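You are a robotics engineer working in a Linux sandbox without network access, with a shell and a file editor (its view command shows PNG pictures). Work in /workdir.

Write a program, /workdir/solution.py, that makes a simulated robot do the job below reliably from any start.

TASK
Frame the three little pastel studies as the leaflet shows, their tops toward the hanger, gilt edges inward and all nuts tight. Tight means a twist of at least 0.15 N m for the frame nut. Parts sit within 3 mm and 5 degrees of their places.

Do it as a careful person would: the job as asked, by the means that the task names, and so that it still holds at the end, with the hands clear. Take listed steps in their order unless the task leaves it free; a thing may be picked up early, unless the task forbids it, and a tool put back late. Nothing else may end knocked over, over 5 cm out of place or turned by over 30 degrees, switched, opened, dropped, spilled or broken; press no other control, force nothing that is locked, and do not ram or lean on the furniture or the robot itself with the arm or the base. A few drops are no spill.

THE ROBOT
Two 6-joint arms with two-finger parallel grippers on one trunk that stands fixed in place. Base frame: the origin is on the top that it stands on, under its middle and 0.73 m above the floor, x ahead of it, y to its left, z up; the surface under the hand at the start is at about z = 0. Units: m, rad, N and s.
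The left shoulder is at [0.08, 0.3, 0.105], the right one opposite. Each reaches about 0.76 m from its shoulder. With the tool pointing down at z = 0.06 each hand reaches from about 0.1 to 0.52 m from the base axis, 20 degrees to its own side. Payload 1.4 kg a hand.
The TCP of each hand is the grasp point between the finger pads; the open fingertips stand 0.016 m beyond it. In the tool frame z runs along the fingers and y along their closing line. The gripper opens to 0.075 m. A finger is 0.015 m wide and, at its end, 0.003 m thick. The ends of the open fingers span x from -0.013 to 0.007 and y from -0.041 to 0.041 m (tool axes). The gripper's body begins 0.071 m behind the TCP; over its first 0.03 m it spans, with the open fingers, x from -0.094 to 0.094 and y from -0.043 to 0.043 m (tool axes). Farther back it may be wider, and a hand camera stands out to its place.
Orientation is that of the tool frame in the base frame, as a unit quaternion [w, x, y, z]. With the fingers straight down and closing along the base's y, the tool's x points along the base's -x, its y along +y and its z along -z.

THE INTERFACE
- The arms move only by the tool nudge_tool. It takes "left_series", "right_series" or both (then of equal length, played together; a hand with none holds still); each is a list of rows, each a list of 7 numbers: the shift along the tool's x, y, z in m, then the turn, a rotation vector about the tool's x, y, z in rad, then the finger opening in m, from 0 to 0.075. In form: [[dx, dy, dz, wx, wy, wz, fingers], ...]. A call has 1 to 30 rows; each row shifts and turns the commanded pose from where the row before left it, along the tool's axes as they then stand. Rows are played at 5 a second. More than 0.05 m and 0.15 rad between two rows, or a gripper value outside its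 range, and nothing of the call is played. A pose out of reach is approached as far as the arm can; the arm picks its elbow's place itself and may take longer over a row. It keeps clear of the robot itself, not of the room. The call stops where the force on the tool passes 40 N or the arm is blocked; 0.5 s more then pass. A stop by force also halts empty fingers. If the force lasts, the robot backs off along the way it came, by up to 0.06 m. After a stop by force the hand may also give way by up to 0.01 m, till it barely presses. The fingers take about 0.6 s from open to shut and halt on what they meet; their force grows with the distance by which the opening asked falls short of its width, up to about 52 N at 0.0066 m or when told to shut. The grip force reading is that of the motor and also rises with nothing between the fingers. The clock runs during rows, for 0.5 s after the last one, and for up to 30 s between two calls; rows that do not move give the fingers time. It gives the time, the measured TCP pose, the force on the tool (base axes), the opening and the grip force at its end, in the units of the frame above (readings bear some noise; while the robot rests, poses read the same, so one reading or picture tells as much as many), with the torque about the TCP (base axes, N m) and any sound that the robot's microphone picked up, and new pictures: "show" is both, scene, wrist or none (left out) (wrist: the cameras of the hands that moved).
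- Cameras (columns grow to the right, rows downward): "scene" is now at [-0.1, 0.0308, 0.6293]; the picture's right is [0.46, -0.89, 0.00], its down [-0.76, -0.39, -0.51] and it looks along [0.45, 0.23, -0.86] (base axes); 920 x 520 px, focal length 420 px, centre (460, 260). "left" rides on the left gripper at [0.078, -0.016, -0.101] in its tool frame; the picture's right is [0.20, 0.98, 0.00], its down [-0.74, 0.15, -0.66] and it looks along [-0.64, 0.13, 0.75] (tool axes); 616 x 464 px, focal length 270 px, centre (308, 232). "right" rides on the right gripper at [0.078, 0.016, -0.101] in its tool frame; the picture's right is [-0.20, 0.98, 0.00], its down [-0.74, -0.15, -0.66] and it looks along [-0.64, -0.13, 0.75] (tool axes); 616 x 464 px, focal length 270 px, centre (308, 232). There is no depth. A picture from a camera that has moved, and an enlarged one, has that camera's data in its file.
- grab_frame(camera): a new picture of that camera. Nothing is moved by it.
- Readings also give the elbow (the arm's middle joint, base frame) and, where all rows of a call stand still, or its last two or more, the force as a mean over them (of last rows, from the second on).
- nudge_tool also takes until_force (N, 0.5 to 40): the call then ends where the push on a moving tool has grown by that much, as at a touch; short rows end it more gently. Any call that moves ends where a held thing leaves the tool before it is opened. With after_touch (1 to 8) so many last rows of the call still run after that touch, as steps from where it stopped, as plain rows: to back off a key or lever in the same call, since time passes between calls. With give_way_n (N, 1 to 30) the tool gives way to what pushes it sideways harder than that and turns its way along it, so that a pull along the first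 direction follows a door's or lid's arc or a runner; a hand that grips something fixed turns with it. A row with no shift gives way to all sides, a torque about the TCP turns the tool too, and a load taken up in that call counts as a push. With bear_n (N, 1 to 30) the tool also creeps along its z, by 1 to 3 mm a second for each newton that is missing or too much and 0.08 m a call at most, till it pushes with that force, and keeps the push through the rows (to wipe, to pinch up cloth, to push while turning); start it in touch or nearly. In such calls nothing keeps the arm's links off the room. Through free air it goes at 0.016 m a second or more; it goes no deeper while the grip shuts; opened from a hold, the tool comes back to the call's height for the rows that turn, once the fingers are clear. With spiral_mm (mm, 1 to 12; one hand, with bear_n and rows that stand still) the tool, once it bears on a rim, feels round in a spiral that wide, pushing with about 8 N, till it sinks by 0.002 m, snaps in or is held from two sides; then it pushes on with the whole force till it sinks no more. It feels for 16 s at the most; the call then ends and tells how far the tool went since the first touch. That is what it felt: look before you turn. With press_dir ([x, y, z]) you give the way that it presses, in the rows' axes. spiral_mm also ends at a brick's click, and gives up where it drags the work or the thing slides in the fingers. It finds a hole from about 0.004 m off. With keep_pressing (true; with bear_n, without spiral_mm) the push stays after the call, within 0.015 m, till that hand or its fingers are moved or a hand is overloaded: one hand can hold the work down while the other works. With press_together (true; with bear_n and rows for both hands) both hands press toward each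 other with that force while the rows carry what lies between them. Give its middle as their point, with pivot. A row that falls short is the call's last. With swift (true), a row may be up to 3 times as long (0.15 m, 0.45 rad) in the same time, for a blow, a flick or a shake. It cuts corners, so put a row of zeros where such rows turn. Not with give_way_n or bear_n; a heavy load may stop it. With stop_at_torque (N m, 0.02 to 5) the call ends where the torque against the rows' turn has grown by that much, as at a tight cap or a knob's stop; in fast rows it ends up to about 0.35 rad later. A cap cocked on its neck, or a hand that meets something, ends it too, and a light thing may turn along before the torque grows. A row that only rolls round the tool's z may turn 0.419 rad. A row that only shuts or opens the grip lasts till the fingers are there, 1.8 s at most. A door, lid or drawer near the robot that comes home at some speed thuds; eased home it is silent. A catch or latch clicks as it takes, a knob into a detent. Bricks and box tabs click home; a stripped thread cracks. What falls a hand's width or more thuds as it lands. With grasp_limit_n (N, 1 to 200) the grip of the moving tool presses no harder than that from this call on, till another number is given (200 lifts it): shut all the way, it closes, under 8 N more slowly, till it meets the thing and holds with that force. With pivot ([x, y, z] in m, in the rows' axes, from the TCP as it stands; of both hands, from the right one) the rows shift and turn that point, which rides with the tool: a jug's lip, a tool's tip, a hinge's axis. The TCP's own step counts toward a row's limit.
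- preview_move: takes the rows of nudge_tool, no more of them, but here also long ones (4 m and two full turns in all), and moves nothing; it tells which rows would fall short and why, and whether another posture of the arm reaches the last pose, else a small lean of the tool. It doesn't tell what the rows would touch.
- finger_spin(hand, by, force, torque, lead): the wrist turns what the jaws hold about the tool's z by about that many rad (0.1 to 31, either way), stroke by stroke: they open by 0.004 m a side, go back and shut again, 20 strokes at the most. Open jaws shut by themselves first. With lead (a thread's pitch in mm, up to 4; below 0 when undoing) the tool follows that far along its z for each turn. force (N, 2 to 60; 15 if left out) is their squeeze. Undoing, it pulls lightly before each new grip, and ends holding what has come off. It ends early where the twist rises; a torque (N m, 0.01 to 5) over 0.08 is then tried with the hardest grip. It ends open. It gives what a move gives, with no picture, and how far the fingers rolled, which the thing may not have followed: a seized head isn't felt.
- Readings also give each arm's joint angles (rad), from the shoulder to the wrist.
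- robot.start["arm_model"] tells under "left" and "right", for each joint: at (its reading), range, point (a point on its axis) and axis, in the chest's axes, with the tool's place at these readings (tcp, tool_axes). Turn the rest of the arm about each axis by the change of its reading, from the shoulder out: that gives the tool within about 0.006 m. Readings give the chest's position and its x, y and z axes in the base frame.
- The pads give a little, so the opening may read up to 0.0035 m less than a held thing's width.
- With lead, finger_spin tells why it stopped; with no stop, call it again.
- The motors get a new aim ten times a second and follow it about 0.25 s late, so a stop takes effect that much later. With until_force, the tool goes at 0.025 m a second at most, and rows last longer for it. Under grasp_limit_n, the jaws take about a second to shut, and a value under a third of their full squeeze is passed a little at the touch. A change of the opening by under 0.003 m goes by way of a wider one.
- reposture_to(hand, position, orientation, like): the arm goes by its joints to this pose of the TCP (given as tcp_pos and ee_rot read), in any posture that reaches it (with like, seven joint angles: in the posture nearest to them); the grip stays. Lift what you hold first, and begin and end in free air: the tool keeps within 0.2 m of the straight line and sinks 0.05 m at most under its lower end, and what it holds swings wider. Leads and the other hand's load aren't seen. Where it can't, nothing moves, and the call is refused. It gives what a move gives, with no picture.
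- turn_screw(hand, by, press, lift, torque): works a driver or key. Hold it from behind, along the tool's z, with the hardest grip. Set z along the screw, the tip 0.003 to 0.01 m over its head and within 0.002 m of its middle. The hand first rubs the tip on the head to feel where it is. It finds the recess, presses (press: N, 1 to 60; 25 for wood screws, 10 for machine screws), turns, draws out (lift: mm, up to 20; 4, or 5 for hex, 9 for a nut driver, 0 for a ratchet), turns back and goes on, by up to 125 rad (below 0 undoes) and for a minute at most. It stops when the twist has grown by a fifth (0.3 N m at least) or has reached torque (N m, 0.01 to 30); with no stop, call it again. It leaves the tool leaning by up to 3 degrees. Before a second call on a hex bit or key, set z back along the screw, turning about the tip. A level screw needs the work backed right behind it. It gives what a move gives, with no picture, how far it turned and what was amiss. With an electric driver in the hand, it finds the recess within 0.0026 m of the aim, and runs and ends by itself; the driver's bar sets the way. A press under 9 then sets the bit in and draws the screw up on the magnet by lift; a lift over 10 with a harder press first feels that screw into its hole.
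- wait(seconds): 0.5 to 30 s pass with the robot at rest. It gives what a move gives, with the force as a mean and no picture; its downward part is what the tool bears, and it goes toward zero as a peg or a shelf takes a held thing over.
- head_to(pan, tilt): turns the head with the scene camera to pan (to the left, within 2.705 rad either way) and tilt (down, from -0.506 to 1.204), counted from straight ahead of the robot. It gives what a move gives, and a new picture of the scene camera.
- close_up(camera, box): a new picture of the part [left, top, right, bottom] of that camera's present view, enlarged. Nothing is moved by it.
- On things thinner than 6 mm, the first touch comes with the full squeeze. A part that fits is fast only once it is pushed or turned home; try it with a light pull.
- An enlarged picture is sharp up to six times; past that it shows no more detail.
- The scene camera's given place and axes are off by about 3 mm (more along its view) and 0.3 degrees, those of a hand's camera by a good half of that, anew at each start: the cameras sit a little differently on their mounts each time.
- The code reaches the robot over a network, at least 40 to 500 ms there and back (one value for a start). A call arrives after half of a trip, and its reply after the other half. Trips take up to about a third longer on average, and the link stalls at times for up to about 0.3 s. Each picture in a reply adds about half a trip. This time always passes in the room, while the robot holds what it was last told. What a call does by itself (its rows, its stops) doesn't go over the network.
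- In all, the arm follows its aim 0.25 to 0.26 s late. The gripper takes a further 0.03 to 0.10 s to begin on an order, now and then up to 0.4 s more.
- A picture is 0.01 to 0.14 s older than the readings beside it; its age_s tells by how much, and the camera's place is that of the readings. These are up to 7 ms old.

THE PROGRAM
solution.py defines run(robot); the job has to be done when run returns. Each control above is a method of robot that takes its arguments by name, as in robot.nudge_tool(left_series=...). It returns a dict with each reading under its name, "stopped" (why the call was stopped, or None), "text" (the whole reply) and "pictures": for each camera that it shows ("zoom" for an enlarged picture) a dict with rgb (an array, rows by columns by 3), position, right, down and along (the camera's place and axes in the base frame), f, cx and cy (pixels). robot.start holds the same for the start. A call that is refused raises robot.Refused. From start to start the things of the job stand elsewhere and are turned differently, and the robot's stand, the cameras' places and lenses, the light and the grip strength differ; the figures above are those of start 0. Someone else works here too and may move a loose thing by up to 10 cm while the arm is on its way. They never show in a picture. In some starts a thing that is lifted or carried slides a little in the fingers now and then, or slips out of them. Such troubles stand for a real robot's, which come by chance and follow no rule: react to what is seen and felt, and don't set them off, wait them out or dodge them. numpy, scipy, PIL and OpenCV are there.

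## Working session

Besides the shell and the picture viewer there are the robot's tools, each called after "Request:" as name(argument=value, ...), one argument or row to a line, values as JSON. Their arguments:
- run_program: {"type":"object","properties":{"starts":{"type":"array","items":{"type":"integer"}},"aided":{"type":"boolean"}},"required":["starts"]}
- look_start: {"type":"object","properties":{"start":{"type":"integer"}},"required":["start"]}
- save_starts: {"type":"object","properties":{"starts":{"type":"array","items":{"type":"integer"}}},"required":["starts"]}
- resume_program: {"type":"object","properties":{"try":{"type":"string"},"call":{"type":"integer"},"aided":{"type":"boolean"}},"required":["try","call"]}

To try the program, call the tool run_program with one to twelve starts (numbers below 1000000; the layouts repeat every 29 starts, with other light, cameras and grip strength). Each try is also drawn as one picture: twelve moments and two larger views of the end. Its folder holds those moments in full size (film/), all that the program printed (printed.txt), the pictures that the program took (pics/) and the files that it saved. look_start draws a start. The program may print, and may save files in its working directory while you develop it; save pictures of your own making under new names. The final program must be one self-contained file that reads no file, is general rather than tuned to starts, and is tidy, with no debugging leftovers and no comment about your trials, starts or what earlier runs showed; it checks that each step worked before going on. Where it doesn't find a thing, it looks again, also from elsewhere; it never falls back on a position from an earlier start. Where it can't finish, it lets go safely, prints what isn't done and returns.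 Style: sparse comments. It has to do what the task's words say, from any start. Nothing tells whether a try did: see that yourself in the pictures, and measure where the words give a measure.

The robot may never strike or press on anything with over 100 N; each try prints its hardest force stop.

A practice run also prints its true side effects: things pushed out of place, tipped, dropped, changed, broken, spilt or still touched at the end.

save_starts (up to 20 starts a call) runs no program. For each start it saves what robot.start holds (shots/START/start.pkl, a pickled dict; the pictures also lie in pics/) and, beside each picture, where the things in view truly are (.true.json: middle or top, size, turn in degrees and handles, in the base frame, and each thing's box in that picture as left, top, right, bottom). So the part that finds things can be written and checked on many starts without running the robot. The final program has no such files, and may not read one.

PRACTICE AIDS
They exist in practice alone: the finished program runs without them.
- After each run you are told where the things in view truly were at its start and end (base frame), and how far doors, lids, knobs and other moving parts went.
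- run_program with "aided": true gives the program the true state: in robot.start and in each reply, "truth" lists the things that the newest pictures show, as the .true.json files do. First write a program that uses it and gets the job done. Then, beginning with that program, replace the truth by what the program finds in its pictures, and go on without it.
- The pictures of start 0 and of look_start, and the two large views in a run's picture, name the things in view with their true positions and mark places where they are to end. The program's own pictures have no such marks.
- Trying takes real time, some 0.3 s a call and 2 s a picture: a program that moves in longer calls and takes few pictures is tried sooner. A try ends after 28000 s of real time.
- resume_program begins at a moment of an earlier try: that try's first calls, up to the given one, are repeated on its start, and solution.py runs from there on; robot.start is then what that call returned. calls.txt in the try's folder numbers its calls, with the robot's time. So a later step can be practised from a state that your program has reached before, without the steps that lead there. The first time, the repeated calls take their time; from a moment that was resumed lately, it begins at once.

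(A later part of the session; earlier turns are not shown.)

Request:
resume_program(
  try="013_start6",
  call=120,
  aided=true,
)

```text
start 6: the program ran to its end; ended at 282 s after 153 calls; force stops 0; side effects: pf long spacer1 is still touched; picture: runs/016_start6/film.png
truly, at the start (base frame, m): frame back middle [0.519, 0.138, 0.039], turned 178.0 degrees; little hill study middle [0.412, 0.295, 0.017], turned 178.0 degrees; little birch study middle [0.568, 0.289, 0.017], turned 178.0 degrees; little pear study middle [0.49, 0.292, 0.017], turned 178.0 degrees; long spacer middle [0.755, 0.298, 0.018], turned 178.0 degrees; short spacer middle [0.224, 0.08, 0.018], turned -92.0 degrees; long moulding middle [0.339, 0.141, 0.016], turned -92.0 degrees; short moulding middle [0.231, 0.25, 0.016], turned -92.0 degrees; long spacer middle [0.753, 0.25, 0.018], turned 178.0 degrees; short spacer middle [0.169, 0.082, 0.018], turned -92.0 degrees; long moulding middle [0.283, 0.143, 0.016], turned -92.0 degrees; short moulding middle [0.176, 0.252, 0.016], turned -92.0 degrees; glazing sheet middle [0.765, 0.025, 0.036], turned -92.0 degrees; frame nut middle [0.766, 0.2, 0.016], turned 178.0 degrees; frame nut middle [0.706, 0.202, 0.016], turned 178.0 degrees; frame nut middle [0.345, 0.316, 0.016], turned 178.0 degrees
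truly, at the end (base frame, m): frame back middle [0.519, 0.138, 0.039], turned 178.0 degrees; little hill study middle [0.593, 0.146, 0.026], turned 178.0 degrees; little birch study middle [0.519, 0.149, 0.026], turned 178.0 degrees; little pear study middle [0.446, 0.153, 0.026], turned 178.0 degrees; long spacer middle [0.755, 0.298, 0.018], turned 178.0 degrees; short spacer middle [0.224, 0.08, 0.018], turned -92.0 degrees; long moulding middle [0.339, 0.141, 0.016], turned -92.0 degrees; short moulding middle [0.231, 0.25, 0.016], turned -92.0 degrees; long spacer middle [0.529, 0.215, 0.087], turned 178.0 degrees; short spacer middle [0.169, 0.082, 0.018], turned -92.0 degrees; long moulding middle [0.283, 0.143, 0.016], turned -92.0 degrees; short moulding middle [0.176, 0.252, 0.016], turned -92.0 degrees; glazing sheet middle [0.765, 0.025, 0.036], turned -92.0 degrees; frame nut middle [0.766, 0.2, 0.016], turned 178.0 degrees; frame nut middle [0.706, 0.202, 0.016], turned 178.0 degrees; frame nut middle [0.345, 0.316, 0.016], turned 178.0 degrees
```

```bash
cd /workdir; grep -v '^ fit\|^      ' runs/016_start6/log.txt | sed "s/('long spacer', \[0.75[^)]*), //" | cut -c1-250
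```

```text
resumed ('013_start6', 120)
around long spacer [0.6 -0.0 0.1 | -0.20 -0.36 -0.05]
grip long spacer 0.019 [2.2 -0.4 2.3 | -0.04 -0.72 -0.01]
hover [[-4.0, 1.1, 15.8], [-3.9, 2.5, 14.0]]
  truth [('long spacer', [0.529, 0.219, 0.093], 178.0, 0)]
CHECKPOINT 135 hover t=0 pics 6
0 plain 0 0 aligned [[0.3, 1.3, 4.6], [0.5, 2.5, -1.7]]
   settled [[-0.8, 0.2, 3.8], [-0.8, -0.0, 4.7]] [ 0.09  0.44  0.    0.43 -0.3   0.22]
   read    [[3.3, -0.3, 2.9], [3.3, -0.6, -0.6]] [ 2.4 -0.7  4. ]
   seen    [[1.9, -1.6, 3.9], [1.8, -2.9, -0.7]] 0.6936200635907227
  truth [('long spacer', [0.533, 0.214, 0.079], 179.0, 1)]
1 wig 0 0 aligned [[0.2, -0.8, 4.5], [0.3, 0.3, 3.6]]
   settled [[0.2, -0.5, 4.6], [0.2, -0.4, 3.4]] [ 0.08  0.16 -0.71  1.03  0.63  0.06]
   read    [[3.1, 1.4, 3.9], [3.1, 0.4, -1.0]] [ 4.3 -0.9  2.9]
   seen    [[2.9, 1.2, 4.8], [2.9, 0.5, -0.8]] 0.708037651074521
  truth [('long spacer', [0.534, 0.217, 0.079], 178.0, 1)]
2 plain 0 0 aligned [[0.1, 1.0, 6.1], [0.1, 0.6, 4.7]]
   settled [[-0.0, 0.0, 3.6], [-0.0, 0.0, 2.6]] [ 0.27  0.17 -0.51  0.49  0.31  0.13]
   read    [[2.3, -0.8, 3.1], [2.4, -0.7, -2.3]] [ 3.8 -0.6  3. ]
   seen    [[1.3, 0.5, 5.2], [1.3, -0.7, -1.0]] 0.7105814066602218
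  truth [('long spacer', [0.534, 0.217, 0.078], 178.0, 0)]
3 wig 1.5 0 aligned [[-0.3, 0.0, 5.0], [-0.3, -1.1, 4.5]]
   settled [[1.7, -0.3, 4.5], [1.7, -0.3, 4.6]] [ 0.    0.08  0.09  0.17  0.28 -0.11]
   read    [[6.0, -1.0, 4.1], [6.1, -0.8, -3.1]] [ 4.1 -0.9  3.1]
   seen    [[4.9, -2.5, 6.4], [5.1, -0.7, -2.5]] 0.6966228461750094
  truth [('long spacer', [0.539, 0.216, 0.077], 178.0, 1)]
4 wig -1.5 0 aligned [[-2.5, 0.3, 5.9], [-2.5, -0.9, 5.6]]
   settled [[-0.0, 1.2, 4.9], [-0.0, 1.0, 3.4]] [-0.04  0.45  0.12  0.48 -0.05 -0.14]
   read    [[1.6, 0.5, 3.5], [1.7, 0.6, -2.1]] [ 3.5 -1.2  4.8]
   seen    [[0.3, -0.2, 5.9], [0.5, -0.2, -2.7]] 0.673187664349733
  truth [('long spacer', [0.537, 0.217, 0.076], 178.0, 2)]
5 wig 0 1.5 aligned [[-0.9, 0.6, 5.8], [-0.9, 0.8, 4.6]]
   settled [[1.6, 1.1, 5.3], [1.6, 1.5, 4.6]] [ 0.03  0.55 -0.23  0.64  0.44  0.11]
   read    [[4.1, 1.5, 4.1], [4.2, 1.7, -2.5]] [-4.6  0.5  0.7]
   seen    [[3.2, 1.5, 6.2], [3.4, 2.6, -1.7]] 0.698104020363049
  truth [('long spacer', [0.54, 0.22, 0.076], 178.0, 1)]
6 wig 0 -1.5 aligned [[1.4, 1.6, 5.9], [1.3, -0.5, 3.7]]
   settled [[0.5, -0.6, 5.2], [0.5, -1.8, 4.1]] [ 0.38  0.72  0.2   0.85 -0.15 -0.18]
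   read    [[0.5, -2.0, -0.3], [0.5, -1.4, -2.8]] [ 3.3 -0.2  5.1]
   seen    [[0.9, 0.7, 1.0], [0.8, -3.9, -3.5]] 0.6931532222682921
  truth [('long spacer', [0.538, 0.216, 0.073], 178.0, 3)]
7 plain 0 0 aligned [[8.2, -3.3, 1.8], [8.2, -2.3, 4.7]]
   settled [[2.5, -0.2, 6.5], [2.5, 0.4, 3.0]] [ 0.16 -0.01 -0.69  1.61  0.17  0.57]
   read    [[3.5, 0.1, -2.3], [3.5, -0.4, -5.4]] [ 5.2 -1.5  0. ]
   seen    [[6.4, 0.6, -1.2], [6.4, 0.4, -4.7]] 0.9090116174552918
  truth [('long spacer', [0.534, 0.218, 0.075], 177.0, 4)]
8 wig 0 0 aligned [[-0.1, -0.0, 4.7], [-0.1, 0.3, 6.5]]
   settled [[0.2, 0.2, 3.2], [0.2, 0.4, 3.4]] [ 0.37  0.66 -0.82  0.06  0.55  0.62]
   read    [[6.0, -0.8, 3.2], [6.0, -2.3, -3.7]] [-4.   1.2  0. ]
   seen    [[6.2, -4.3, 3.5], [6.5, 0.3, -1.0]] 0.7115170896846704
  truth [('long spacer', [0.533, 0.215, 0.078], 177.0, 2)]
```

```bash
cd /workdir && ls && wc -l src/*.py dev/*.py && cat solution.py
```

```text
dev
pics
runs
shots
solution.py
src
start0
  103 src/a_geom.py
  214 src/b_shapes.py
  212 src/c_fit.py
   77 src/d_arm.py
   71 src/e_room.py
  122 src/f_find.py
  154 src/g_hand.py
  108 src/h_bench.py
  280 src/i_plan.py
  188 src/j_job.py
   10 dev/ana.py
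   86 dev/dbg.py
   16 dev/fake.py
   46 dev/kin.py
   32 dev/lib.py
   17 dev/mont.py
   29 dev/mv.py
    8 dev/off.py
    9 dev/surv.py
   25 dev/t_a.py
   16 dev/t_b.py
   32 dev/t_c.py
   31 dev/t_d.py
   17 dev/t_e.py
   23 dev/t_find.py
   41 dev/t_glz.py
   25 dev/t_plan.py
   26 dev/vis.py
 2018 total
import sys; sys.path.insert(0,'/workdir/dev')
from dbg import *
def run(robot):
    robot=begin(robot); job=resume(robot,('013_start6',120),('013_start14',153),('013_start0',124)); b=job.bench; h=b.hand; cal=h.calibration
    slot=job.slots[4]; part=min((p for p in b.parts if p.shape is LONG_SPACER),key=lambda p:p.pose[0,3])
    c,grip,place=job.plan.placing(slot,part)
    job.take(part,grip); h.go([raised(h.pose,12*MM)],step=8*MM)
    at=lambda hh,d=np.zeros(6): job.hand_for(moved(raised(b.back.pose@place,slot.entry+hh*MM),d))
    def off(): return mm(carry(part.pose,part.shape.holes)-carry(raised(b.back.pose@place,slot.entry),part.shape.holes))
    job.travel(at(14)); job.inspect(slot); log('hover',off()); truth('long spacer'); checkpoint(job,'hover')
    for trial,(kind,dx,dy) in enumerate([('plain',0,0),('wig',0,0),('plain',0,0),('wig',1.5,0),('wig',-1.5,0),('wig',0,1.5),('wig',0,-1.5),('plain',0,0),('wig',0,0)]):
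        d=np.array([dx,dy,0,0,0,0])*MM
        marks=carry(part.local,part.shape.holes)
        h.settle(at(5,d),marks,0.5*MM,4*MM,6); job.inspect(slot); log(trial,kind,dx,dy,'aligned',off())
        h.settle(at(4,d),marks,0.5*MM,0,4); log('   settled',off(),(h.trim/DEG).round(2))
        if kind=='plain': h.go([at(-5,d)],step=2*MM)
        else:
            path=[at(4-9*min(k/8,1),d+np.r_[np.cos(k*1.05),np.sin(k*1.05),0,0,0,0]*min(k*0.25,2.5,(26-k)*0.8)*MM+np.r_[0,0,0,0,0,np.sin(k*0.7)*min(k*0.05,0.6,(26-k)*0.2)*DEG]) for k in range(1,27)]
            h.go(path,step=20*MM)
        log('   read   ',off(),h.force); job.inspect(slot,2); log('   seen   ',off(),part.support); truth('long spacer')
        h.go([at(12)],step=4*MM,still=2); h.trim*=0
```

```bash
cd /workdir && cat src/a_geom.py src/b_shapes.py src/c_fit.py
```

```text
"""Frames three pastel studies with the left arm, guided by the scene and hand cameras."""
import functools
import itertools

import cv2
import numpy as np
from scipy.linalg import block_diag
from scipy.spatial import ConvexHull
from scipy.spatial.transform import Rotation

MM = 0.001
DEG = np.pi / 180
UP = np.array([0.0, 0.0, 1.0])


# ---------------------------------------------------------------- rigid motions

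def turn(v):
    return cv2.Rodrigues(np.array(v, float))[0]


def turn_of(R):
    return Rotation.from_matrix(R).as_rotvec()


def about_z(a):
    return turn([0, 0, a])


def frame(R=None, p=None):
    M = np.eye(4)
    if R is not None:
        M[:3, :3] = R
    if p is not None:
        M[:3, 3] = p
    return M


def inv(M):
    return frame(M[:3, :3].T, -M[:3, :3].T @ M[:3, 3])


def carry(M, X):
    return np.asarray(X, float) @ M[:3, :3].T + M[:3, 3]


def square(R):
    U, _, V = np.linalg.svd(R)
    return U @ V


def flat(x, y, z, yaw=0.0):
    return frame(about_z(yaw), [x, y, z])


def yaw_of(M):
    return np.arctan2(M[1, 0] - M[0, 1], M[0, 0] + M[1, 1])


def lean_of(M):
    return np.arccos(np.clip(M[2, 2], -1, 1))


def wrap(a):
    return (a + np.pi) % (2 * np.pi) - np.pi


def moved(M, d):
    """M shifted by d[:3] and turned about its own origin by d[3:], in base axes."""
    d = np.asarray(d, float)
    return frame(turn(d[3:]) @ M[:3, :3] if len(d) > 3 else M[:3, :3], M[:3, 3] + d[:3])


def gap(A, B):
    """The d for which moved(A, d) is B."""
    return np.r_[B[:3, 3] - A[:3, 3], turn_of(B[:3, :3] @ A[:3, :3].T)]


def raised(M, h):
    M = np.array(M)
    M[..., 2, 3] += h
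    return M


def swung(M, v, centre):
    """M turned by the rotation vector v about the point centre."""
    R = turn(v)
    return frame(R, centre - R @ centre) @ M


def between(A, B, step=0.015):
    """Poses along the straight way from A to B, without A."""
    d = gap(A, B)
    count = int(max(norm(d[:3]), norm(d[3:]) * 0.15) / step) + 1
    return np.array([moved(A, d * (k + 1) / count) for k in range(count)])


def norm(v):
    return np.linalg.norm(v, axis=-1)


def unit(v):
    return v / np.maximum(norm(v), 1e-12)[..., None]
# ---------------------------------------------------------------- shapes of the parts

BRIGHT = np.array([0.33, 0.34, 0.33])
YELLOW = np.array([0.55, 0.3, -0.85])
ANY = np.zeros(3)


class Solid:
    """A convex lump, for sight lines and clearances."""

    def __init__(self, corners):
        self.corners = np.array(corners, float)
        planes = ConvexHull(self.corners).equations
        self.planes = planes[np.unique(planes.round(5), axis=0, return_index=True)[1]]

    def hides(self, eye, X, slack=-0.3 * MM):
        n, d = self.planes[:, :3], self.planes[:, 3] - slack
        a, b = eye @ n.T + d, X @ n.T + d
        t = a / np.where(np.abs(a - b) < 1e-12, 1e-12, a - b)
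        enter = np.where((a > 0) & (b <= 0), t, 0).max(1)
        leave = np.where((a <= 0) & (b > 0), t, 1).min(1)
        return (enter < leave) & ~((a > 0) & (b > 0)).any(1)

    def distance(self, X):
        return (X @ self.planes[:, :3].T + self.planes[:, 3]).max(-1)


def block(x, y, z):
    return Solid([[a * MM, b * MM, c * MM] for a in x for b in y for c in z])


def post(x, y, r, z, sides=8):
    return Solid([[(x + r * np.cos(a)) * MM, (y + r * np.sin(a)) * MM, c * MM]
                  for a in np.arange(sides) * 2 * np.pi / sides for c in z])


class Shape:
    """Solids and edge samples in mm; the origin is the middle of the underside."""

    def __init__(self, name, length, width, height):
        self.name = name
        self.size = np.array([length, width, height]) * MM
        self.solids, self.rows, self.holes = [], [], np.zeros((0, 3))

    def sample(self, p, along, inward, colour, span, faces=(0, 0, 0, 0, 0, 0), weight=1.0, flank=0.0):
        self.rows.append(np.r_[np.array(p) * MM, along, inward, colour, faces, span * MM, weight, flank * MM])

    def line(self, a, b, inward, colour, **more):
        a, b = np.array(a, float), np.array(b, float)
        n = max(2, int(norm(b - a) / (3 if norm(b - a) < 40 else 5)))
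        for k in range(n):
            self.sample(a + (b - a) * (k + 1) / (n + 1), unit(b - a), inward, colour, norm(b - a) / n, **more)

    def rectangle(self, x, y, z, colour, **more):
        for k, s in enumerate((1, -1)):
            self.line([x[0], y[k], z], [x[1], y[k], z], [0, s, 0], colour, **more)
            self.line([x[k], y[0], z], [x[k], y[1], z], [s, 0, 0], colour, **more)

    def circle(self, x, y, z, r, colour, face=0, n=16, **more):
        for a in np.arange(n) * 2 * np.pi / n:
            out = np.array([np.cos(a), np.sin(a), 0])
            faces = np.r_[out, UP * face] if face else np.zeros(6)
            self.sample([x, y, z] + r * out, np.cross(UP, out), -out - UP * face, colour,
                        2 * np.pi * r / n, faces=faces, **more)

    def outline(self, x, y, z, colour, skip=None, **more):
        """The edges of a block, counted only where they bound its silhouette."""
        span, axes = np.array([x, y, z], float), np.eye(3)
        for k in range(3):
            i, j = (k + 1) % 3, (k + 2) % 3
            for u in (0, 1):
                for v in (0, 1):
                    a, b = np.zeros(3), np.zeros(3)
                    a[k], b[k] = span[k]
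                    a[i] = b[i] = span[i, u]
                    a[j] = b[j] = span[j, v]
                    if skip is None or not skip(*(a + b) / 2):
                        n1, n2 = axes[i] * (2 * u - 1), axes[j] * (2 * v - 1)
                        self.line(a, b, -n1 - n2, colour, faces=np.r_[n1, n2], **more)

    def rod(self, x, y, r, z, **more):
        """An upright cylinder, whose two flanks move with the viewer."""
        for flank in both(r):
            self.line([x, y, z[0]], [x, y, z[1]], [0, 0, 0], ANY, flank=flank, **more)

    def bore(self, places, z, r=3.2):
        self.holes = np.array([[x, y, 0] for x, y in places]) * MM
        for x, y in places:
            self.circle(x, y, z, r, -BRIGHT, weight=2.0)

    def done(self):
        rows = np.array(self.rows)
        self.p, self.along, self.inward, self.colour, self.n1, self.n2 = np.split(rows[:, :18], 6, axis=1)
        self.span, self.weight, self.flank = rows[:, 18:].T
        self.corners = np.vstack([s.corners for s in self.solids]) if self.solids else self.p
        return self


def both(v):
    return -v, v


MAT = 9 * MM
BOARD, POCKET_DEPTH, STUD_TOP, PIN_TOP = 12, 3, 60, 26
STUDS = [(x, y) for x in both(125) for y in both(68)]
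PINS = [(x, y) for x in both(125) for y in both(35)]
POCKETS = {'pear': -74, 'birch': 0, 'hill': 74}


def make_back():
    s = Shape('back', 270, 156, BOARD)
    s.solids = [block(both(135), both(78), (0, BOARD - POCKET_DEPTH))]
    s.solids += [post(x, y, 2.4, (BOARD, STUD_TOP), 6) for x, y in STUDS]
    s.solids += [post(x, y, 2.4, (BOARD, PIN_TOP), 6) for x, y in PINS]
    s.solids += [post(0, -90, 12, (0, 6))]
    s.circle(0, -90, 4, 12, YELLOW)
    for x, y in STUDS:
        s.rod(x, y, 2.5, (BOARD + 2, STUD_TOP - 2))
    s.rectangle(both(135), both(78), BOARD, BRIGHT)
    for x in POCKETS.values():
        s.rectangle((x - 26.7, x + 26.7), both(43.2), BOARD, -BRIGHT, weight=0.7)
    return s.done()


def make_study():
    s = Shape('study', 52, 85, 15)
    s.solids = [block(both(26), both(42.5), (0, 15))]
    s.rectangle(both(26), both(42.5), 15, ANY)
    s.outline(both(26), both(42.5), (0, 15), ANY, skip=lambda x, y, z: z > 14, weight=0.7)
    return s.done()


def make_spacer(name, length, hole):
    s = Shape(name, length, 20, 18)
    s.solids = [block(both(length / 2), both(10), (0, 18))]
    s.rectangle(both(length / 2), both(10), 18, BRIGHT)
    s.bore([(x, 0) for x in both(hole)], 18)
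    return s.done()


def make_moulding(name, length, hole, lap):
    """lap is the height range of the halved ends; the gilt strip lies toward +y."""
    s = Shape(name, length, 28, 14)
    mid = length / 2 - 29
    s.solids = [block(both(mid), both(14), (0, 14)), block(both(length / 2), both(14), lap)]
    s.outline(both(mid), both(14), (0, 14), -BRIGHT, skip=lambda x, y, z: abs(x) > 1 or y > 0 and z > 13)
    for ends in ((-length / 2, -mid), (mid, length / 2)):
        s.outline(ends, both(14), lap, -BRIGHT, skip=lambda x, y, z: abs(x) < mid + 1)
    s.rectangle(both(mid), (9, 14), 14, YELLOW, weight=1.5)
    s.bore([(x, 0) for x in both(hole)], lap[1])
    return s.done()


def make_glazing():
    s = Shape('glazing', 270, 156, 3)
    s.solids = [block(both(135), both(78), (0, 3))]
    for x, y in STUDS:
        s.circle(x, y, 3, 6, BRIGHT, n=24, weight=2.0)
    s.bore(STUDS, 3)
    return s.done()


def make_nut():
    s = Shape('nut', 24, 24, 14)
    s.solids = [post(0, 0, 11.3, (4, 14), 12), post(0, 0, 8, (0, 4))]
    s.circle(0, 0, 13.6, 11.7, YELLOW, face=1, n=32)
    s.circle(0, 0, 4, 11.7, YELLOW, face=-1, n=32)
    s.bore([(0, 0)], 14, 3.4)
    return s.done()


def make_leaflet():
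    """The origin is the middle of the foot; the sheet leans back toward -y."""
    s = Shape('leaflet', 420, 152, 263)
    s.solids = [Solid([[x * MM, y * MM, z * MM] for x in both(210) for y, z in ((0, 0), (-152, 0), (-152, 263))])]
    s.line([-210, 0, 0], [210, 0, 0], [0, -0.5, 0.87], BRIGHT, weight=0.3)
    s.line([-210, -152, 263], [210, -152, 263], [0, 0.5, -0.87], BRIGHT, weight=0.3)
    for x in both(210):
        s.line([x, 0, 0], [x, -152, 263], [-np.sign(x), 0, 0], BRIGHT, weight=0.3)
    return s.done()


def make_rest():
    s = Shape('rest', 160, 70, 26)
    s.solids = [block(both(80), both(35), (0, 26))]
    s.rectangle(both(80), both(35), 26, ANY)
    return s.done()


BACK, STUDY, GLAZING, NUT = make_back(), make_study(), make_glazing(), make_nut()
LEAFLET, REST = make_leaflet(), make_rest()
LONG_SPACER = make_spacer('long spacer', 270, 125)
SHORT_SPACER = make_spacer('short spacer', 114, 35)
LONG_MOULDING = make_moulding('long moulding', 278, 125, (0, 7))
SHORT_MOULDING = make_moulding('short moulding', 164, 68, (7, 14))

PALM = block((-84, -4), both(45), (-92, -66))
LENS = Solid([np.array([0.085, -0.0175, -0.109]) + 0.016 * (a * np.array([0.2, 0.98, 0])
              + b * np.array([-0.74, 0.15, -0.66]) + 0.6 * c * np.array([-0.64, 0.13, 0.75]))
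              for a in both(1) for b in both(1) for c in both(1)])
STRUT = Solid([[x * MM, (y + dy) * MM, (z + dz) * MM] for x, y, z in ((-20, 0, -135), (82, -17, -120))
               for dy in both(7) for dz in both(7)])


WRIST = post(-44, 0, 36, (-200, -92))


def fingers(opening):
    """Two wedges and their slides, in the tool's frame."""
    h = opening / MM / 2
    wedge = [(6, 0, 17), (-3, 0, 17), (6, 3, 17), (-3, 3, 17), (-14, 0, 2), (9, 0, -66), (-44, 0, -66),
             (-44, 0, -50), (9, 26, -50), (9, 26, -66), (-44, 26, -66)]
    solids = [Solid([[x * MM, s * (h + y) * MM, z * MM] for x, y, z in wedge]) for s in both(1)]
    return solids + [block((-44, 9), (h - 38, h + 26), (-76, -63)), block((-92, -40), (-h - 26, 38 - h), (-76, -63))]
# ---------------------------------------------------------------- fitting shapes to pictures

class Body:
    """A thing's pose, kept relative to the parent that it rides on, if any."""

    def __init__(self, shape, pose, name=''):
        self.shape, self.local, self.parent = shape, pose, None
        self.name = name or (shape.name if shape else '')
        self.support, self.seen = 0.0, 0.0

    @property
    def pose(self):
        return self.local if self.parent is None else self.parent.pose @ self.local

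    @pose.setter
    def pose(self, M):
        self.local = M if self.parent is None else inv(self.parent.pose) @ M

    def attach(self, parent):
        pose = self.pose
        self.parent = parent
        self.pose = pose

    def rides(self, other):
        return self is other or self.parent is not None and self.parent.rides(other)


class View:
    """A picture whose camera rides on the body mount, at offset."""

    def __init__(self, picture, mount, offset=np.eye(4), blockers=()):
        self.rgb = picture['rgb']
        self.soft = cv2.GaussianBlur(self.rgb.astype(np.float32), (0, 0), 0.9)
        self.f, self.centre = picture['f'], np.array([picture['cx'], picture['cy']]) - 0.5
        self.mount, self.offset, self.blockers = mount, offset, list(blockers)

    @property
    def pose(self):
        return self.mount.pose @ self.offset

    def project(self, X):
        d = carry(inv(self.pose), X)
        return self.centre + self.f * d[..., :2] / np.maximum(d[..., 2:], 1e-3)

    def inside(self, X, border=2):
        uv = self.project(X)
        return ((uv > border) & (uv < np.array(self.rgb.shape[1::-1]) - 1 - border)).all(-1)

    def colours(self, uv):
        uv = np.asarray(uv, np.float32)
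        grid = uv.reshape(uv.shape[0], -1, 2)
        return cv2.remap(self.soft, grid[..., 0], grid[..., 1], cv2.INTER_LINEAR,
                         borderMode=cv2.BORDER_REPLICATE).reshape(uv.shape[:-1] + (3,))

    def clear(self, X, bodies):
        """Which of the points X are in the picture and hidden by nothing."""
        free, eye = self.inside(X), self.pose[:3, 3]
        lumps = [(b.pose, b.shape.solids, -0.3 * MM) for b in bodies if b.shape is not GLAZING]
        lumps += [(carrier.pose, solids, slack) for carrier, solids, slack in self.blockers]
        for pose, solids, slack in lumps:
            back = inv(pose)
            local, origin = carry(back, X), carry(back, eye)
            for solid in solids:
                if free.any():
                    free[free] = ~solid.hides(origin, local[free], slack)
        return free


def camera_pose(picture):
    return frame(square(np.c_[picture['right'], picture['down'], picture['along']]), picture['position'])


def edge_evidence(view, body, bodies, reach):
    """For each visible edge sample, the strongest image edges across it within reach (m)."""
    s, R, C = body.shape, body.pose[:3, :3], view.pose
    X = carry(body.pose, s.p)
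    sight = unit(C[:3, 3] - X) @ R
    bulge = unit(np.cross(s.along, sight)) * s.flank[:, None]
    X, inward = X + bulge @ R.T, s.inward - unit(bulge)
    a, b = (s.n1 * sight).sum(1), (s.n2 * sight).sum(1)
    keep = np.flatnonzero((a * b < 0) | ~s.n1.any(1))
    keep = keep[view.clear(X[keep], bodies)] if len(keep) else keep
    if len(keep) < 3:
        return None
    X = X[keep]
    uv = view.project(X)
    step = view.project(X + s.along[keep] @ R.T * 0.1 * MM) - uv
    along = unit(step)
    across = np.c_[-along[:, 1], along[:, 0]]
    d = carry(inv(C), X)
    scale = view.f / d[:, 2]
    slope = (np.c_[across, -(across * d[:, :2]).sum(1) / d[:, 2]] * scale[:, None]) @ C[:3, :3].T
    sense = np.sign((slope * (inward[keep] @ R.T)).sum(1))
    length = norm(step) / (0.1 * MM) * s.span[keep]
    half = int(np.clip(reach * np.percentile(scale, 70), 4, 70))
    sideways = np.linspace(-0.4, 0.4, 5)[None, :] * np.clip(length, 1, 10)[:, None]
    grid = (uv[:, None, None] + np.arange(-half - 2, half + 3)[None, :, None, None] * across[:, None, None]
            + sideways[:, None, :, None] * along[:, None, None])
    profile = view.colours(grid).mean(2)
    change = (profile[:, 2:] - profile[:, :-2]) / 2
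    colour = s.colour[keep]
    signed = (change * colour[:, None]).sum(2) * sense[:, None]
    g = np.where(colour.any(1)[:, None], signed, norm(change) / np.sqrt(3))
    left, mid, right = g[:, :-2], g[:, 1:-1], g[:, 2:]
    peak = np.where((mid > left) & (mid >= right) & (mid > 0.8), mid, 0)
    best = np.argsort(-peak, axis=1)[:, :6]
    pick = lambda v: np.take_along_axis(v, best, 1)
    fine = 0.5 * pick(left - right) / np.minimum(pick(left - 2 * mid + right), -1e-6)
    height = pick(peak)
    strength = height / (height + 3.0) * np.sqrt(height / np.maximum(height[:, :1], 1e-6)).clip(0.45, 1)
    return dict(view=view, body=body, X=X, slope=slope, scale=scale, index=keep,
                at=best - half + np.clip(fine, -0.5, 0.5), strength=strength,
                weight=s.weight[keep] * np.minimum(1, length / 6))


class Problem:
    """Edge evidence, linear in the motions of the free bodies."""

    def __init__(self, views, fitted, bodies, free, reach):
        self.found = [e for v in views for b in fitted for e in [edge_evidence(v, b, bodies, reach)] if e]
        rows = []
        for e in self.found:
            J = np.zeros((len(e['X']), 6 * len(free)))
            for k, b in enumerate(free):
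                sign = e['body'].rides(b) - e['view'].mount.rides(b)
                if sign:
                    J[:, 6 * k:6 * k + 6] = sign * np.c_[e['slope'], np.cross(e['X'] - b.pose[:3, 3], e['slope'])]
            rows.append(J)
        if rows:
            self.J = np.vstack(rows)
            for key in ('at', 'strength', 'weight', 'scale'):
                setattr(self, key, np.concatenate([e[key] for e in self.found]))
            self.noise = np.hypot(0.5, 0.15 * MM * self.scale)

    def match(self, d, blur):
        """Per sample: how well an image edge agrees after the motion d, and where that edge is."""
        width = np.hypot(2 * self.noise, blur * self.scale)
        fit = self.strength * np.exp(-0.5 * ((self.at - (self.J @ d)[:, None]) / width[:, None]) ** 2)
        k = fit.argmax(1)
        rows = np.arange(len(k))
        return fit[rows, k], self.at[rows, k], width

    def settle(self, d, mean, stiffness, blurs):
        for blur in blurs:
            fit, at, width = self.match(d, blur)
            w = fit * self.weight / width ** 2
            information = (self.J * w[:, None]).T @ self.J
            d = np.linalg.solve(information + stiffness, self.J.T @ (w * at) + stiffness @ mean)
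        score = self.match(d, blurs[-1])[0] @ self.weight - 0.5 * (d - mean) @ stiffness @ (d - mean)
        return score, d, information

    def candidates(self, mean, spread, blur, tries, rng):
        """The best of many motions drawn from the prior."""
        some = rng.permutation(len(self.J))[:500]
        offsets = np.arange(-90, 91)
        width = np.hypot(2 * self.noise, blur * self.scale)[some, None, None]
        table = (self.strength[some, :, None] * np.exp(-0.5 * ((self.at[some, :, None] - offsets) / width) ** 2)).max(1)
        table *= self.weight[some, None]
        draws = mean + (rng.standard_normal((tries, len(mean))) * rng.uniform(0.3, 1.3, (tries, 1))) @ spread.T
        for shrink in (0.3, 0.12, 0):
            shift = np.clip(np.rint(draws @ self.J[some].T).astype(int) + 90, 0, 180)
            best = draws[np.argsort(-table[np.arange(len(some)), shift].sum(1))[:24]]
            noise = rng.standard_normal((24 * 40, len(mean))) @ spread.T * shrink
            draws = np.vstack([best, np.repeat(best, 40, 0) + noise])
        return list(best[::2])


def fit(views, fitted, bodies, priors, reach, tries=0):
    """Moves the bodies in priors {body: covariance}, parents first, till the fitted ones match the views.

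    Sets each fitted body's support (share of its visible edges found) and seen (their amount),
    and returns the covariance of the poses."""
    free = list(priors)
    expected = [b.local for b in free]
    spread = np.linalg.cholesky(block_diag(*priors.values()))
    stiffness = np.linalg.inv(spread @ spread.T)
    rng, information = np.random.default_rng(0), 0 * stiffness
    for b in fitted:
        b.support = b.seen = 0.0
    stages = [(reach, tries), (max(reach / 3, 2.5 * MM), 0), (2 * MM, 0)]
    for span, count in stages[0 if tries or reach > 3 * MM else 1:]:
        problem = Problem(views, fitted, bodies, free, span)
        if not problem.found:
            return spread @ spread.T
        mean = np.concatenate([gap(b.pose, b.pose @ inv(b.local) @ M) for b, M in zip(free, expected)])
        blur = min(span / 5, 2.5 * MM)
        starts = [0 * mean] + (problem.candidates(mean, spread, blur, count, rng) if count else [])
        blurs = np.r_[blur, blur, blur, blur / 2, blur / 2, blur / 4, blur / 4, 0, 0] if span > 2 * MM else np.zeros(5)
        _, d, information = max((problem.settle(d, mean, stiffness, blurs) for d in starts), key=lambda r: r[0])
        for k, b in enumerate(free):
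            b.pose = moved(b.pose, d[6 * k:6 * k + 6])
    agree = np.minimum(problem.match(d, 0.2 * MM)[0] / 0.45, 1)
    for e, a in zip(problem.found, np.split(agree, np.cumsum([len(e['X']) for e in problem.found]))):
        e['body'].support += a @ e['weight']
        e['body'].seen += e['weight'].sum()
    for b in fitted:
        b.support /= max(b.seen, 1e-6)
    return np.linalg.inv(information + stiffness)


def lying(shift, yaw, lift=0.01 * MM, lean=0.005 * DEG):
    return np.diag([shift, shift, lift, lean, lean, yaw]) ** 2


def loose(shift, angle):
    return np.diag([shift] * 3 + [angle] * 3) ** 2


def in_axes(M, cov):
    """A covariance given in the axes of M, in base axes."""
    R = block_diag(M[:3, :3], M[:3, :3])
    return R @ cov @ R.T
```

```bash
cd /workdir && cat src/d_arm.py src/e_room.py src/f_find.py
```

```text
# ---------------------------------------------------------------- the arm's geometry

JOINTS = [0, 1, 3, 4, 5, 6]


def spin(axis, a):
    """Rotations by the angles a about a coordinate axis."""
    a = np.asarray(a, float)
    i, j = (axis + 1) % 3, (axis + 2) % 3
    R = np.zeros(a.shape + (3, 3))
    R[..., axis, axis] = 1
    R[..., i, i] = R[..., j, j] = np.cos(a)
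    R[..., j, i], R[..., i, j] = np.sin(a), -np.sin(a)
    return R


class Chain:
    """Closed-form kinematics, for one pose or for arrays of them."""

    def __init__(self, start):
        model = start['arm_model']['left']
        at, points = np.array(model['at'])[JOINTS], np.array(model['point'])[JOINTS]
        self.low, self.high = np.array(model['range'])[JOINTS].T
        self.foot = np.r_[points[0, :2], points[1, 2]] + start['chest position']
        self.hip = norm(points[1, :2] - points[0, :2])
        self.upper, self.fore = norm(points[2] - points[1]), norm(points[3] - points[2])
        self.bend = np.arccos((points[3, 2] - points[2, 2]) / self.fore) - at[1] - at[2]
        link = spin(2, -at[0]) @ spin(1, at[1:4].sum()) @ UP
        self.wrist = (points[4] - points[3]) @ link
        self.hand = np.array(model['tool_axes']) @ (model['tcp'] - points[3] - self.wrist * link) * [1, 0, 1]

    def points(self, q):
        """Shoulder, elbow, wrist bend and wrist centre."""
        q = np.asarray(q, float)
        out = spin(2, -q[..., 0])[..., 0]
        slopes = (np.pi / 2 + 0 * q[..., 1], q[..., 1], q[..., 1] + q[..., 2] + self.bend, q[..., 1:4].sum(-1))
        links = [length * (np.sin(a)[..., None] * out + np.cos(a)[..., None] * UP)
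                 for length, a in zip((self.hip, self.upper, self.fore, self.wrist), slopes)]
        return self.foot + np.cumsum(links, 0)

    def pose(self, q):
        q = np.asarray(q, float)
        M = np.zeros(q.shape[:-1] + (4, 4))
        R = spin(2, -q[..., 0]) @ spin(1, q[..., 1:4].sum(-1)) @ spin(0, np.pi / 2 - q[..., 4]) @ spin(2, -q[..., 5])
        M[..., :3, :3], M[..., :3, 3], M[..., 3, 3] = R, self.points(q)[3] + R @ self.hand, 1
        return M

    def joints(self, M):
        """The angles for M, and by how much the arm could still stretch (below zero: out of reach)."""
        R = M[..., :3, :3]
        centre = M[..., :3, 3] - R @ self.hand - self.foot
        swing = np.arctan2(centre[..., 1], centre[..., 0])
        R = spin(2, -swing) @ R
        slope = np.arctan2(-R[..., 0, 2], -R[..., 2, 2]) + np.pi
        r = norm(centre[..., :2]) - self.hip - self.wrist * np.sin(slope)
        z = centre[..., 2] - self.wrist * np.cos(slope)
        far = np.hypot(r, z)
        elbow = np.arccos(np.clip((far ** 2 - self.upper ** 2 - self.fore ** 2) / (2 * self.upper * self.fore), -1, 1))
        lift = np.arctan2(r, z) - np.arctan2(self.fore * np.sin(elbow), self.upper + self.fore * np.cos(elbow))
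        elbow = elbow - self.bend
        q = np.stack([-swing, lift, elbow, slope - lift - elbow, np.pi / 2 + np.arcsin(np.clip(R[..., 1, 2], -1, 1)),
                      -np.arctan2(R[..., 1, 0], R[..., 1, 1])], -1)
        return q, self.upper + self.fore - far

    def stretch(self, q):
        elbow = np.maximum(q[..., 2] + self.bend, 0)
        return self.upper + self.fore - np.sqrt(self.upper ** 2 + self.fore ** 2 + 2 * self.upper * self.fore * np.cos(elbow))

    def within(self, q):
        """The nearest angles that keep off the stops and leave the elbow bent."""
        q = np.clip(q, self.low + 1 * DEG, self.high - 1 * DEG)
        q[2] = max(q[2], 10 * DEG - self.bend)
        return q

    def room(self, q):
        """The angle that is left to the nearest stop."""
        return np.minimum(q - self.low, self.high - q).min(-1)
# ---------------------------------------------------------------- clearances

def skin(solids, step):
    """Points spread over the faces of the solids."""
    points = []
    for solid in solids:
        for a, b, c in solid.corners[ConvexHull(solid.corners).simplices]:
            n = int(max(norm(b - a), norm(c - a), norm(c - b)) / step * 1.5) + 1
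            points += [a + ((b - a) * i + (c - a) * j) / n for i in range(n + 1) for j in range(n + 1 - i)]
    points = np.vstack([s.corners for s in solids] + [points])
    corners = sum(len(s.corners) for s in solids)
    first = np.unique(np.rint(points / step), axis=0, return_index=True)[1]
    return points[np.union1d(first, np.arange(corners))]


@functools.lru_cache(None)
def hand_skin(opening_mm):
    """The finger ends, and the rest of the hand."""
    wedges = skin(fingers(opening_mm * MM)[:2], 5 * MM)
    near = wedges[:, 2] > -15 * MM
    return wedges[near], np.vstack([wedges[~near][::2], skin(fingers(opening_mm * MM)[2:] + [PALM, LENS, STRUT, WRIST], 12 * MM)])


@functools.lru_cache(None)
def part_skin(shape):
    return skin(shape.solids, 8 * MM)


def spread_over(poses, X):
    """The points X as carried by each of the poses."""
    return X @ np.swapaxes(poses[..., :3, :3], -1, -2) + poses[..., None, :3, 3]


class Relief:
    """The height of everything on the table, widened by a small and by a large margin."""
    CELL, CORNER, SIZE = 2 * MM, np.array([-0.15, -0.35]), (620, 520)

    def __init__(self, bodies, foot):
        top = np.full(self.SIZE, MAT, np.float32)
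        for b in bodies:
            for solid in b.shape.solids:
                self.stamp(top, b.pose, solid)
        self.stamp(top, flat(*foot[:2], 0), post(0, 0, 42, (0, 100), 12))
        disc = lambda n: cv2.getStructuringElement(cv2.MORPH_ELLIPSE, (n, n))
        self.fine, self.wide = cv2.dilate(top, disc(3)), cv2.dilate(top, disc(9))

    def stamp(self, top, pose, solid):
        corners = carry(pose, solid.corners)
        cells = np.rint((corners[:, :2] - self.CORNER) / self.CELL).astype(np.int32)
        low, high = np.maximum(cells.min(0), 0), np.minimum(cells.max(0) + 1, self.SIZE)
        if (high <= low).any():
            return
        mask = np.zeros(high - low, np.uint8)
        cv2.fillConvexPoly(mask, cv2.convexHull(np.ascontiguousarray((cells - low)[:, ::-1], np.int32)), 1)
        x, y = np.meshgrid(*(np.arange(low[k], high[k]) * self.CELL + self.CORNER[k] for k in (0, 1)), indexing='ij')
        height = np.full(mask.shape, corners[:, 2].max())
        for n, d in zip(solid.planes[:, :3] @ pose[:3, :3].T, solid.planes[:, 3]):
            if n[2] > 0.3:
                height = np.minimum(height, (n @ pose[:3, 3] - d - n[0] * x - n[1] * y) / n[2])
        area = top[low[0]:high[0], low[1]:high[1]]
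        np.maximum(area, height * mask, out=area, casting='unsafe')

    def above(self, X, wide=True):
        """How far the lowest of the points X (last but one axis) is over the relief."""
        cells = np.clip(((X[..., :2] - self.CORNER) / self.CELL + 0.5).astype(int), 0, np.array(self.SIZE) - 1)
        return (X[..., 2] - (self.wide if wide else self.fine)[cells[..., 0], cells[..., 1]]).min(-1)

    def hand(self, poses, opening):
        """The clearances of the finger ends and of the rest of the hand."""
        tips, rest = hand_skin(int(round(opening / MM)))
        return self.above(spread_over(poses, tips), False), self.above(spread_over(poses, rest))
# ---------------------------------------------------------------- finding parts anywhere on the table

# Mean colours of each study in five bands from its top down, in percent of the back's white.
PAINTINGS = {'hill': [[64, 74, 96], [73, 77, 92], [59, 62, 65], [77, 79, 56], [80, 80, 56]],
             'birch': [[100, 84, 54], [101, 84, 52], [80, 72, 56], [69, 62, 56], [80, 57, 42]],
             'pear': [[50, 43, 54], [50, 44, 54], [63, 61, 50], [89, 90, 78], [95, 94, 100]]}
BANDS = np.array([[[x, y, 15] for x in (-18, -6, 6, 18)] for y in (-34, -17, 0, 17, 34)]) * MM
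TABLE = (0.06, 0.9), (-0.18, 0.44)


class Overhead:
    """The views as seen from straight above, level by level."""
    CELL, TURNS, PAD = 2 * MM, 16, 140

    def __init__(self, views, bodies):
        self.views, self.levels, self.maps = views, {}, {}
        self.axes = [np.arange(a, b, self.CELL) for a, b in TABLE]
        self.grid = np.stack(np.meshgrid(*self.axes, indexing='ij'), -1)
        self.bodies = bodies

    def level(self, z):
        """Colours on the plane at height z, and where they are known."""
        if z not in self.levels:
            X = np.dstack([self.grid, np.full(self.grid.shape[:2], z)])
            rgb, known = np.zeros(X.shape, np.float32), np.zeros(X.shape[:2], bool)
            for view in sorted(self.views, key=lambda v: -v.f):
                new = view.inside(X) & ~known
                rgb[new] = np.mean([view.colours(view.project(X + [a, b, 0])) for a in both(0.5 * MM)
                                    for b in both(0.5 * MM)], 0)[new]
                known |= new
            coarse = X[::2, ::2].reshape(-1, 3)
            open_ = np.any([v.clear(coarse, self.bodies) for v in self.views], 0).reshape(X[::2, ::2].shape[:2])
            self.levels[z] = rgb, known & open_.repeat(2, 0).repeat(2, 1)[:len(X), :X.shape[1]]
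        return self.levels[z]

    def edges(self, z, colour, k):
        """Per cell, 0 to 100: how clearly colour rises near it in the direction k."""
        key = z, tuple(colour), k
        if key not in self.maps:
            rgb, known = self.level(z)
            tone, a = rgb @ colour.astype(np.float32), k * 2 * np.pi / self.TURNS
            gx, gy = np.gradient(tone)
            rise = np.maximum(gx * np.cos(a) + gy * np.sin(a) - 0.8 * np.abs(gy * np.cos(a) - gx * np.sin(a)), 0)
            near = cv2.dilate(np.where(known, 100 * rise / (rise + 6), 0).astype(np.uint8), np.ones((3, 3)))
            self.maps[key] = np.pad(np.where(known, near, 25), self.PAD)
        return self.maps[key]

    def window(self, padded, p):
        i, j = np.rint(p[:2] / self.CELL).astype(int) + self.PAD
        return padded[i:i + self.grid.shape[0], j:j + self.grid.shape[1]]

    def edge_score(self, shape, z, yaw):
        use = shape.colour.any(1) & (np.abs(shape.along[:, 2]) < 0.1) & (shape.n1[:, 2] + shape.n2[:, 2] >= 0)
        use &= (shape.p[:, 2] > 3.5 * MM) | (shape is GLAZING) | (shape is LEAFLET)
        index = np.flatnonzero(use)
        R, total = about_z(yaw), np.zeros(self.grid.shape[:2], np.float32)
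        index = index[::len(index) // 90 + 1]
        for i in index:
            inward = R @ shape.inward[i]
            k = int(round(np.arctan2(inward[1], inward[0]) / (2 * np.pi) * self.TURNS)) % self.TURNS
            total += self.window(self.edges(round(z + shape.p[i, 2], 3), shape.colour[i], k), R @ shape.p[i])
        return total / len(index) / 100

    def paint_score(self, name, white, z, yaw):
        key = 'paint', z
        if key not in self.maps:
            rgb = cv2.GaussianBlur(self.level(round(z + STUDY.size[2], 3))[0], (0, 0), 2) * np.float32(100 / white)
            self.maps[key] = np.pad(rgb, ((self.PAD,) * 2, (self.PAD,) * 2, (0, 0)))
        misfit = 0
        for band, colour in zip(BANDS @ about_z(yaw).T, np.float32(PAINTINGS[name])):
            misfit = misfit + np.square(sum(self.window(self.maps[key], p) for p in band) / len(band) - colour)
        return 1 - np.sqrt(misfit.sum(2) / 15) / 30

    def peaks(self, score, z, step, turns, count):
        """The best poses by score(yaw), no two of them alike."""
        found = []
        for yaw in np.arange(0, turns, step):
            s = score(yaw)
            i, j = np.nonzero((s == cv2.dilate(s, np.ones((7, 7)))) & (s > 0.3))
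            found += [(s[i[k], j[k]], *self.grid[i[k], j[k]], yaw) for k in np.argsort(-s[i, j])[:count]]
        kept = []
        for s, x, y, yaw in sorted(found, reverse=True):
            if len(kept) < count and all(np.hypot(x - a, y - b) > 10 * MM or abs(wrap(yaw - c)) > 25 * DEG for a, b, c in kept):
                kept.append((x, y, yaw))
        return [flat(x, y, z, yaw) for x, y, yaw in kept]

    def guesses(self, body, z, white, count):
        shape = body.shape
        if shape is STUDY:
            return self.peaks(lambda yaw: self.paint_score(body.name, white, z, yaw), z, 10 * DEG, 2 * np.pi, count)
        turns = 0.01 if shape is NUT else np.pi if shape in (LONG_SPACER, SHORT_SPACER, GLAZING) else 2 * np.pi
        return self.peaks(lambda yaw: self.edge_score(shape, z, yaw), z, 8 * MM / shape.size[0], turns, count)


def colour_at(views, X, bodies):
    """The median colour of those points X that some view shows."""
    colours = [v.colours(v.project(X))[v.clear(X, bodies)] for v in views]
    colours = np.vstack(colours)
    return np.median(colours, 0) if len(colours) else None


def overlap(a, b):
    """The share of the smaller body's skin that lies inside the other."""
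    a, b = sorted((a, b), key=lambda body: body.shape.size.prod())
    X = carry(inv(b.pose) @ a.pose, part_skin(a.shape))
    return np.any([solid.distance(X) < 1 * MM for solid in b.shape.solids], 0).mean()


def search(overhead, body, others, heights, white=None, count=8):
    """Poses of body that the views bear out, the most convincing first."""
    found = []
    for z in heights:
        for pose in overhead.guesses(body, z, white, count):
            trial = Body(body.shape, pose, body.name)
            if any(overlap(trial, b) > 0.3 for b in others):
                continue
            reach = (14 if body.shape in (STUDY, LEAFLET) else 6) * MM
            fit(overhead.views, [trial], others + [trial], {trial: lying(reach / 2, reach / body.shape.size[0], 1.5 * MM)},
                reach, 300)
            if trial.support > 0.6 and trial.seen > 0.12 * body.shape.weight.sum():
                found.append(trial)
    return sorted(found, key=lambda b: -b.support * b.seen / (b.seen + 10))
```

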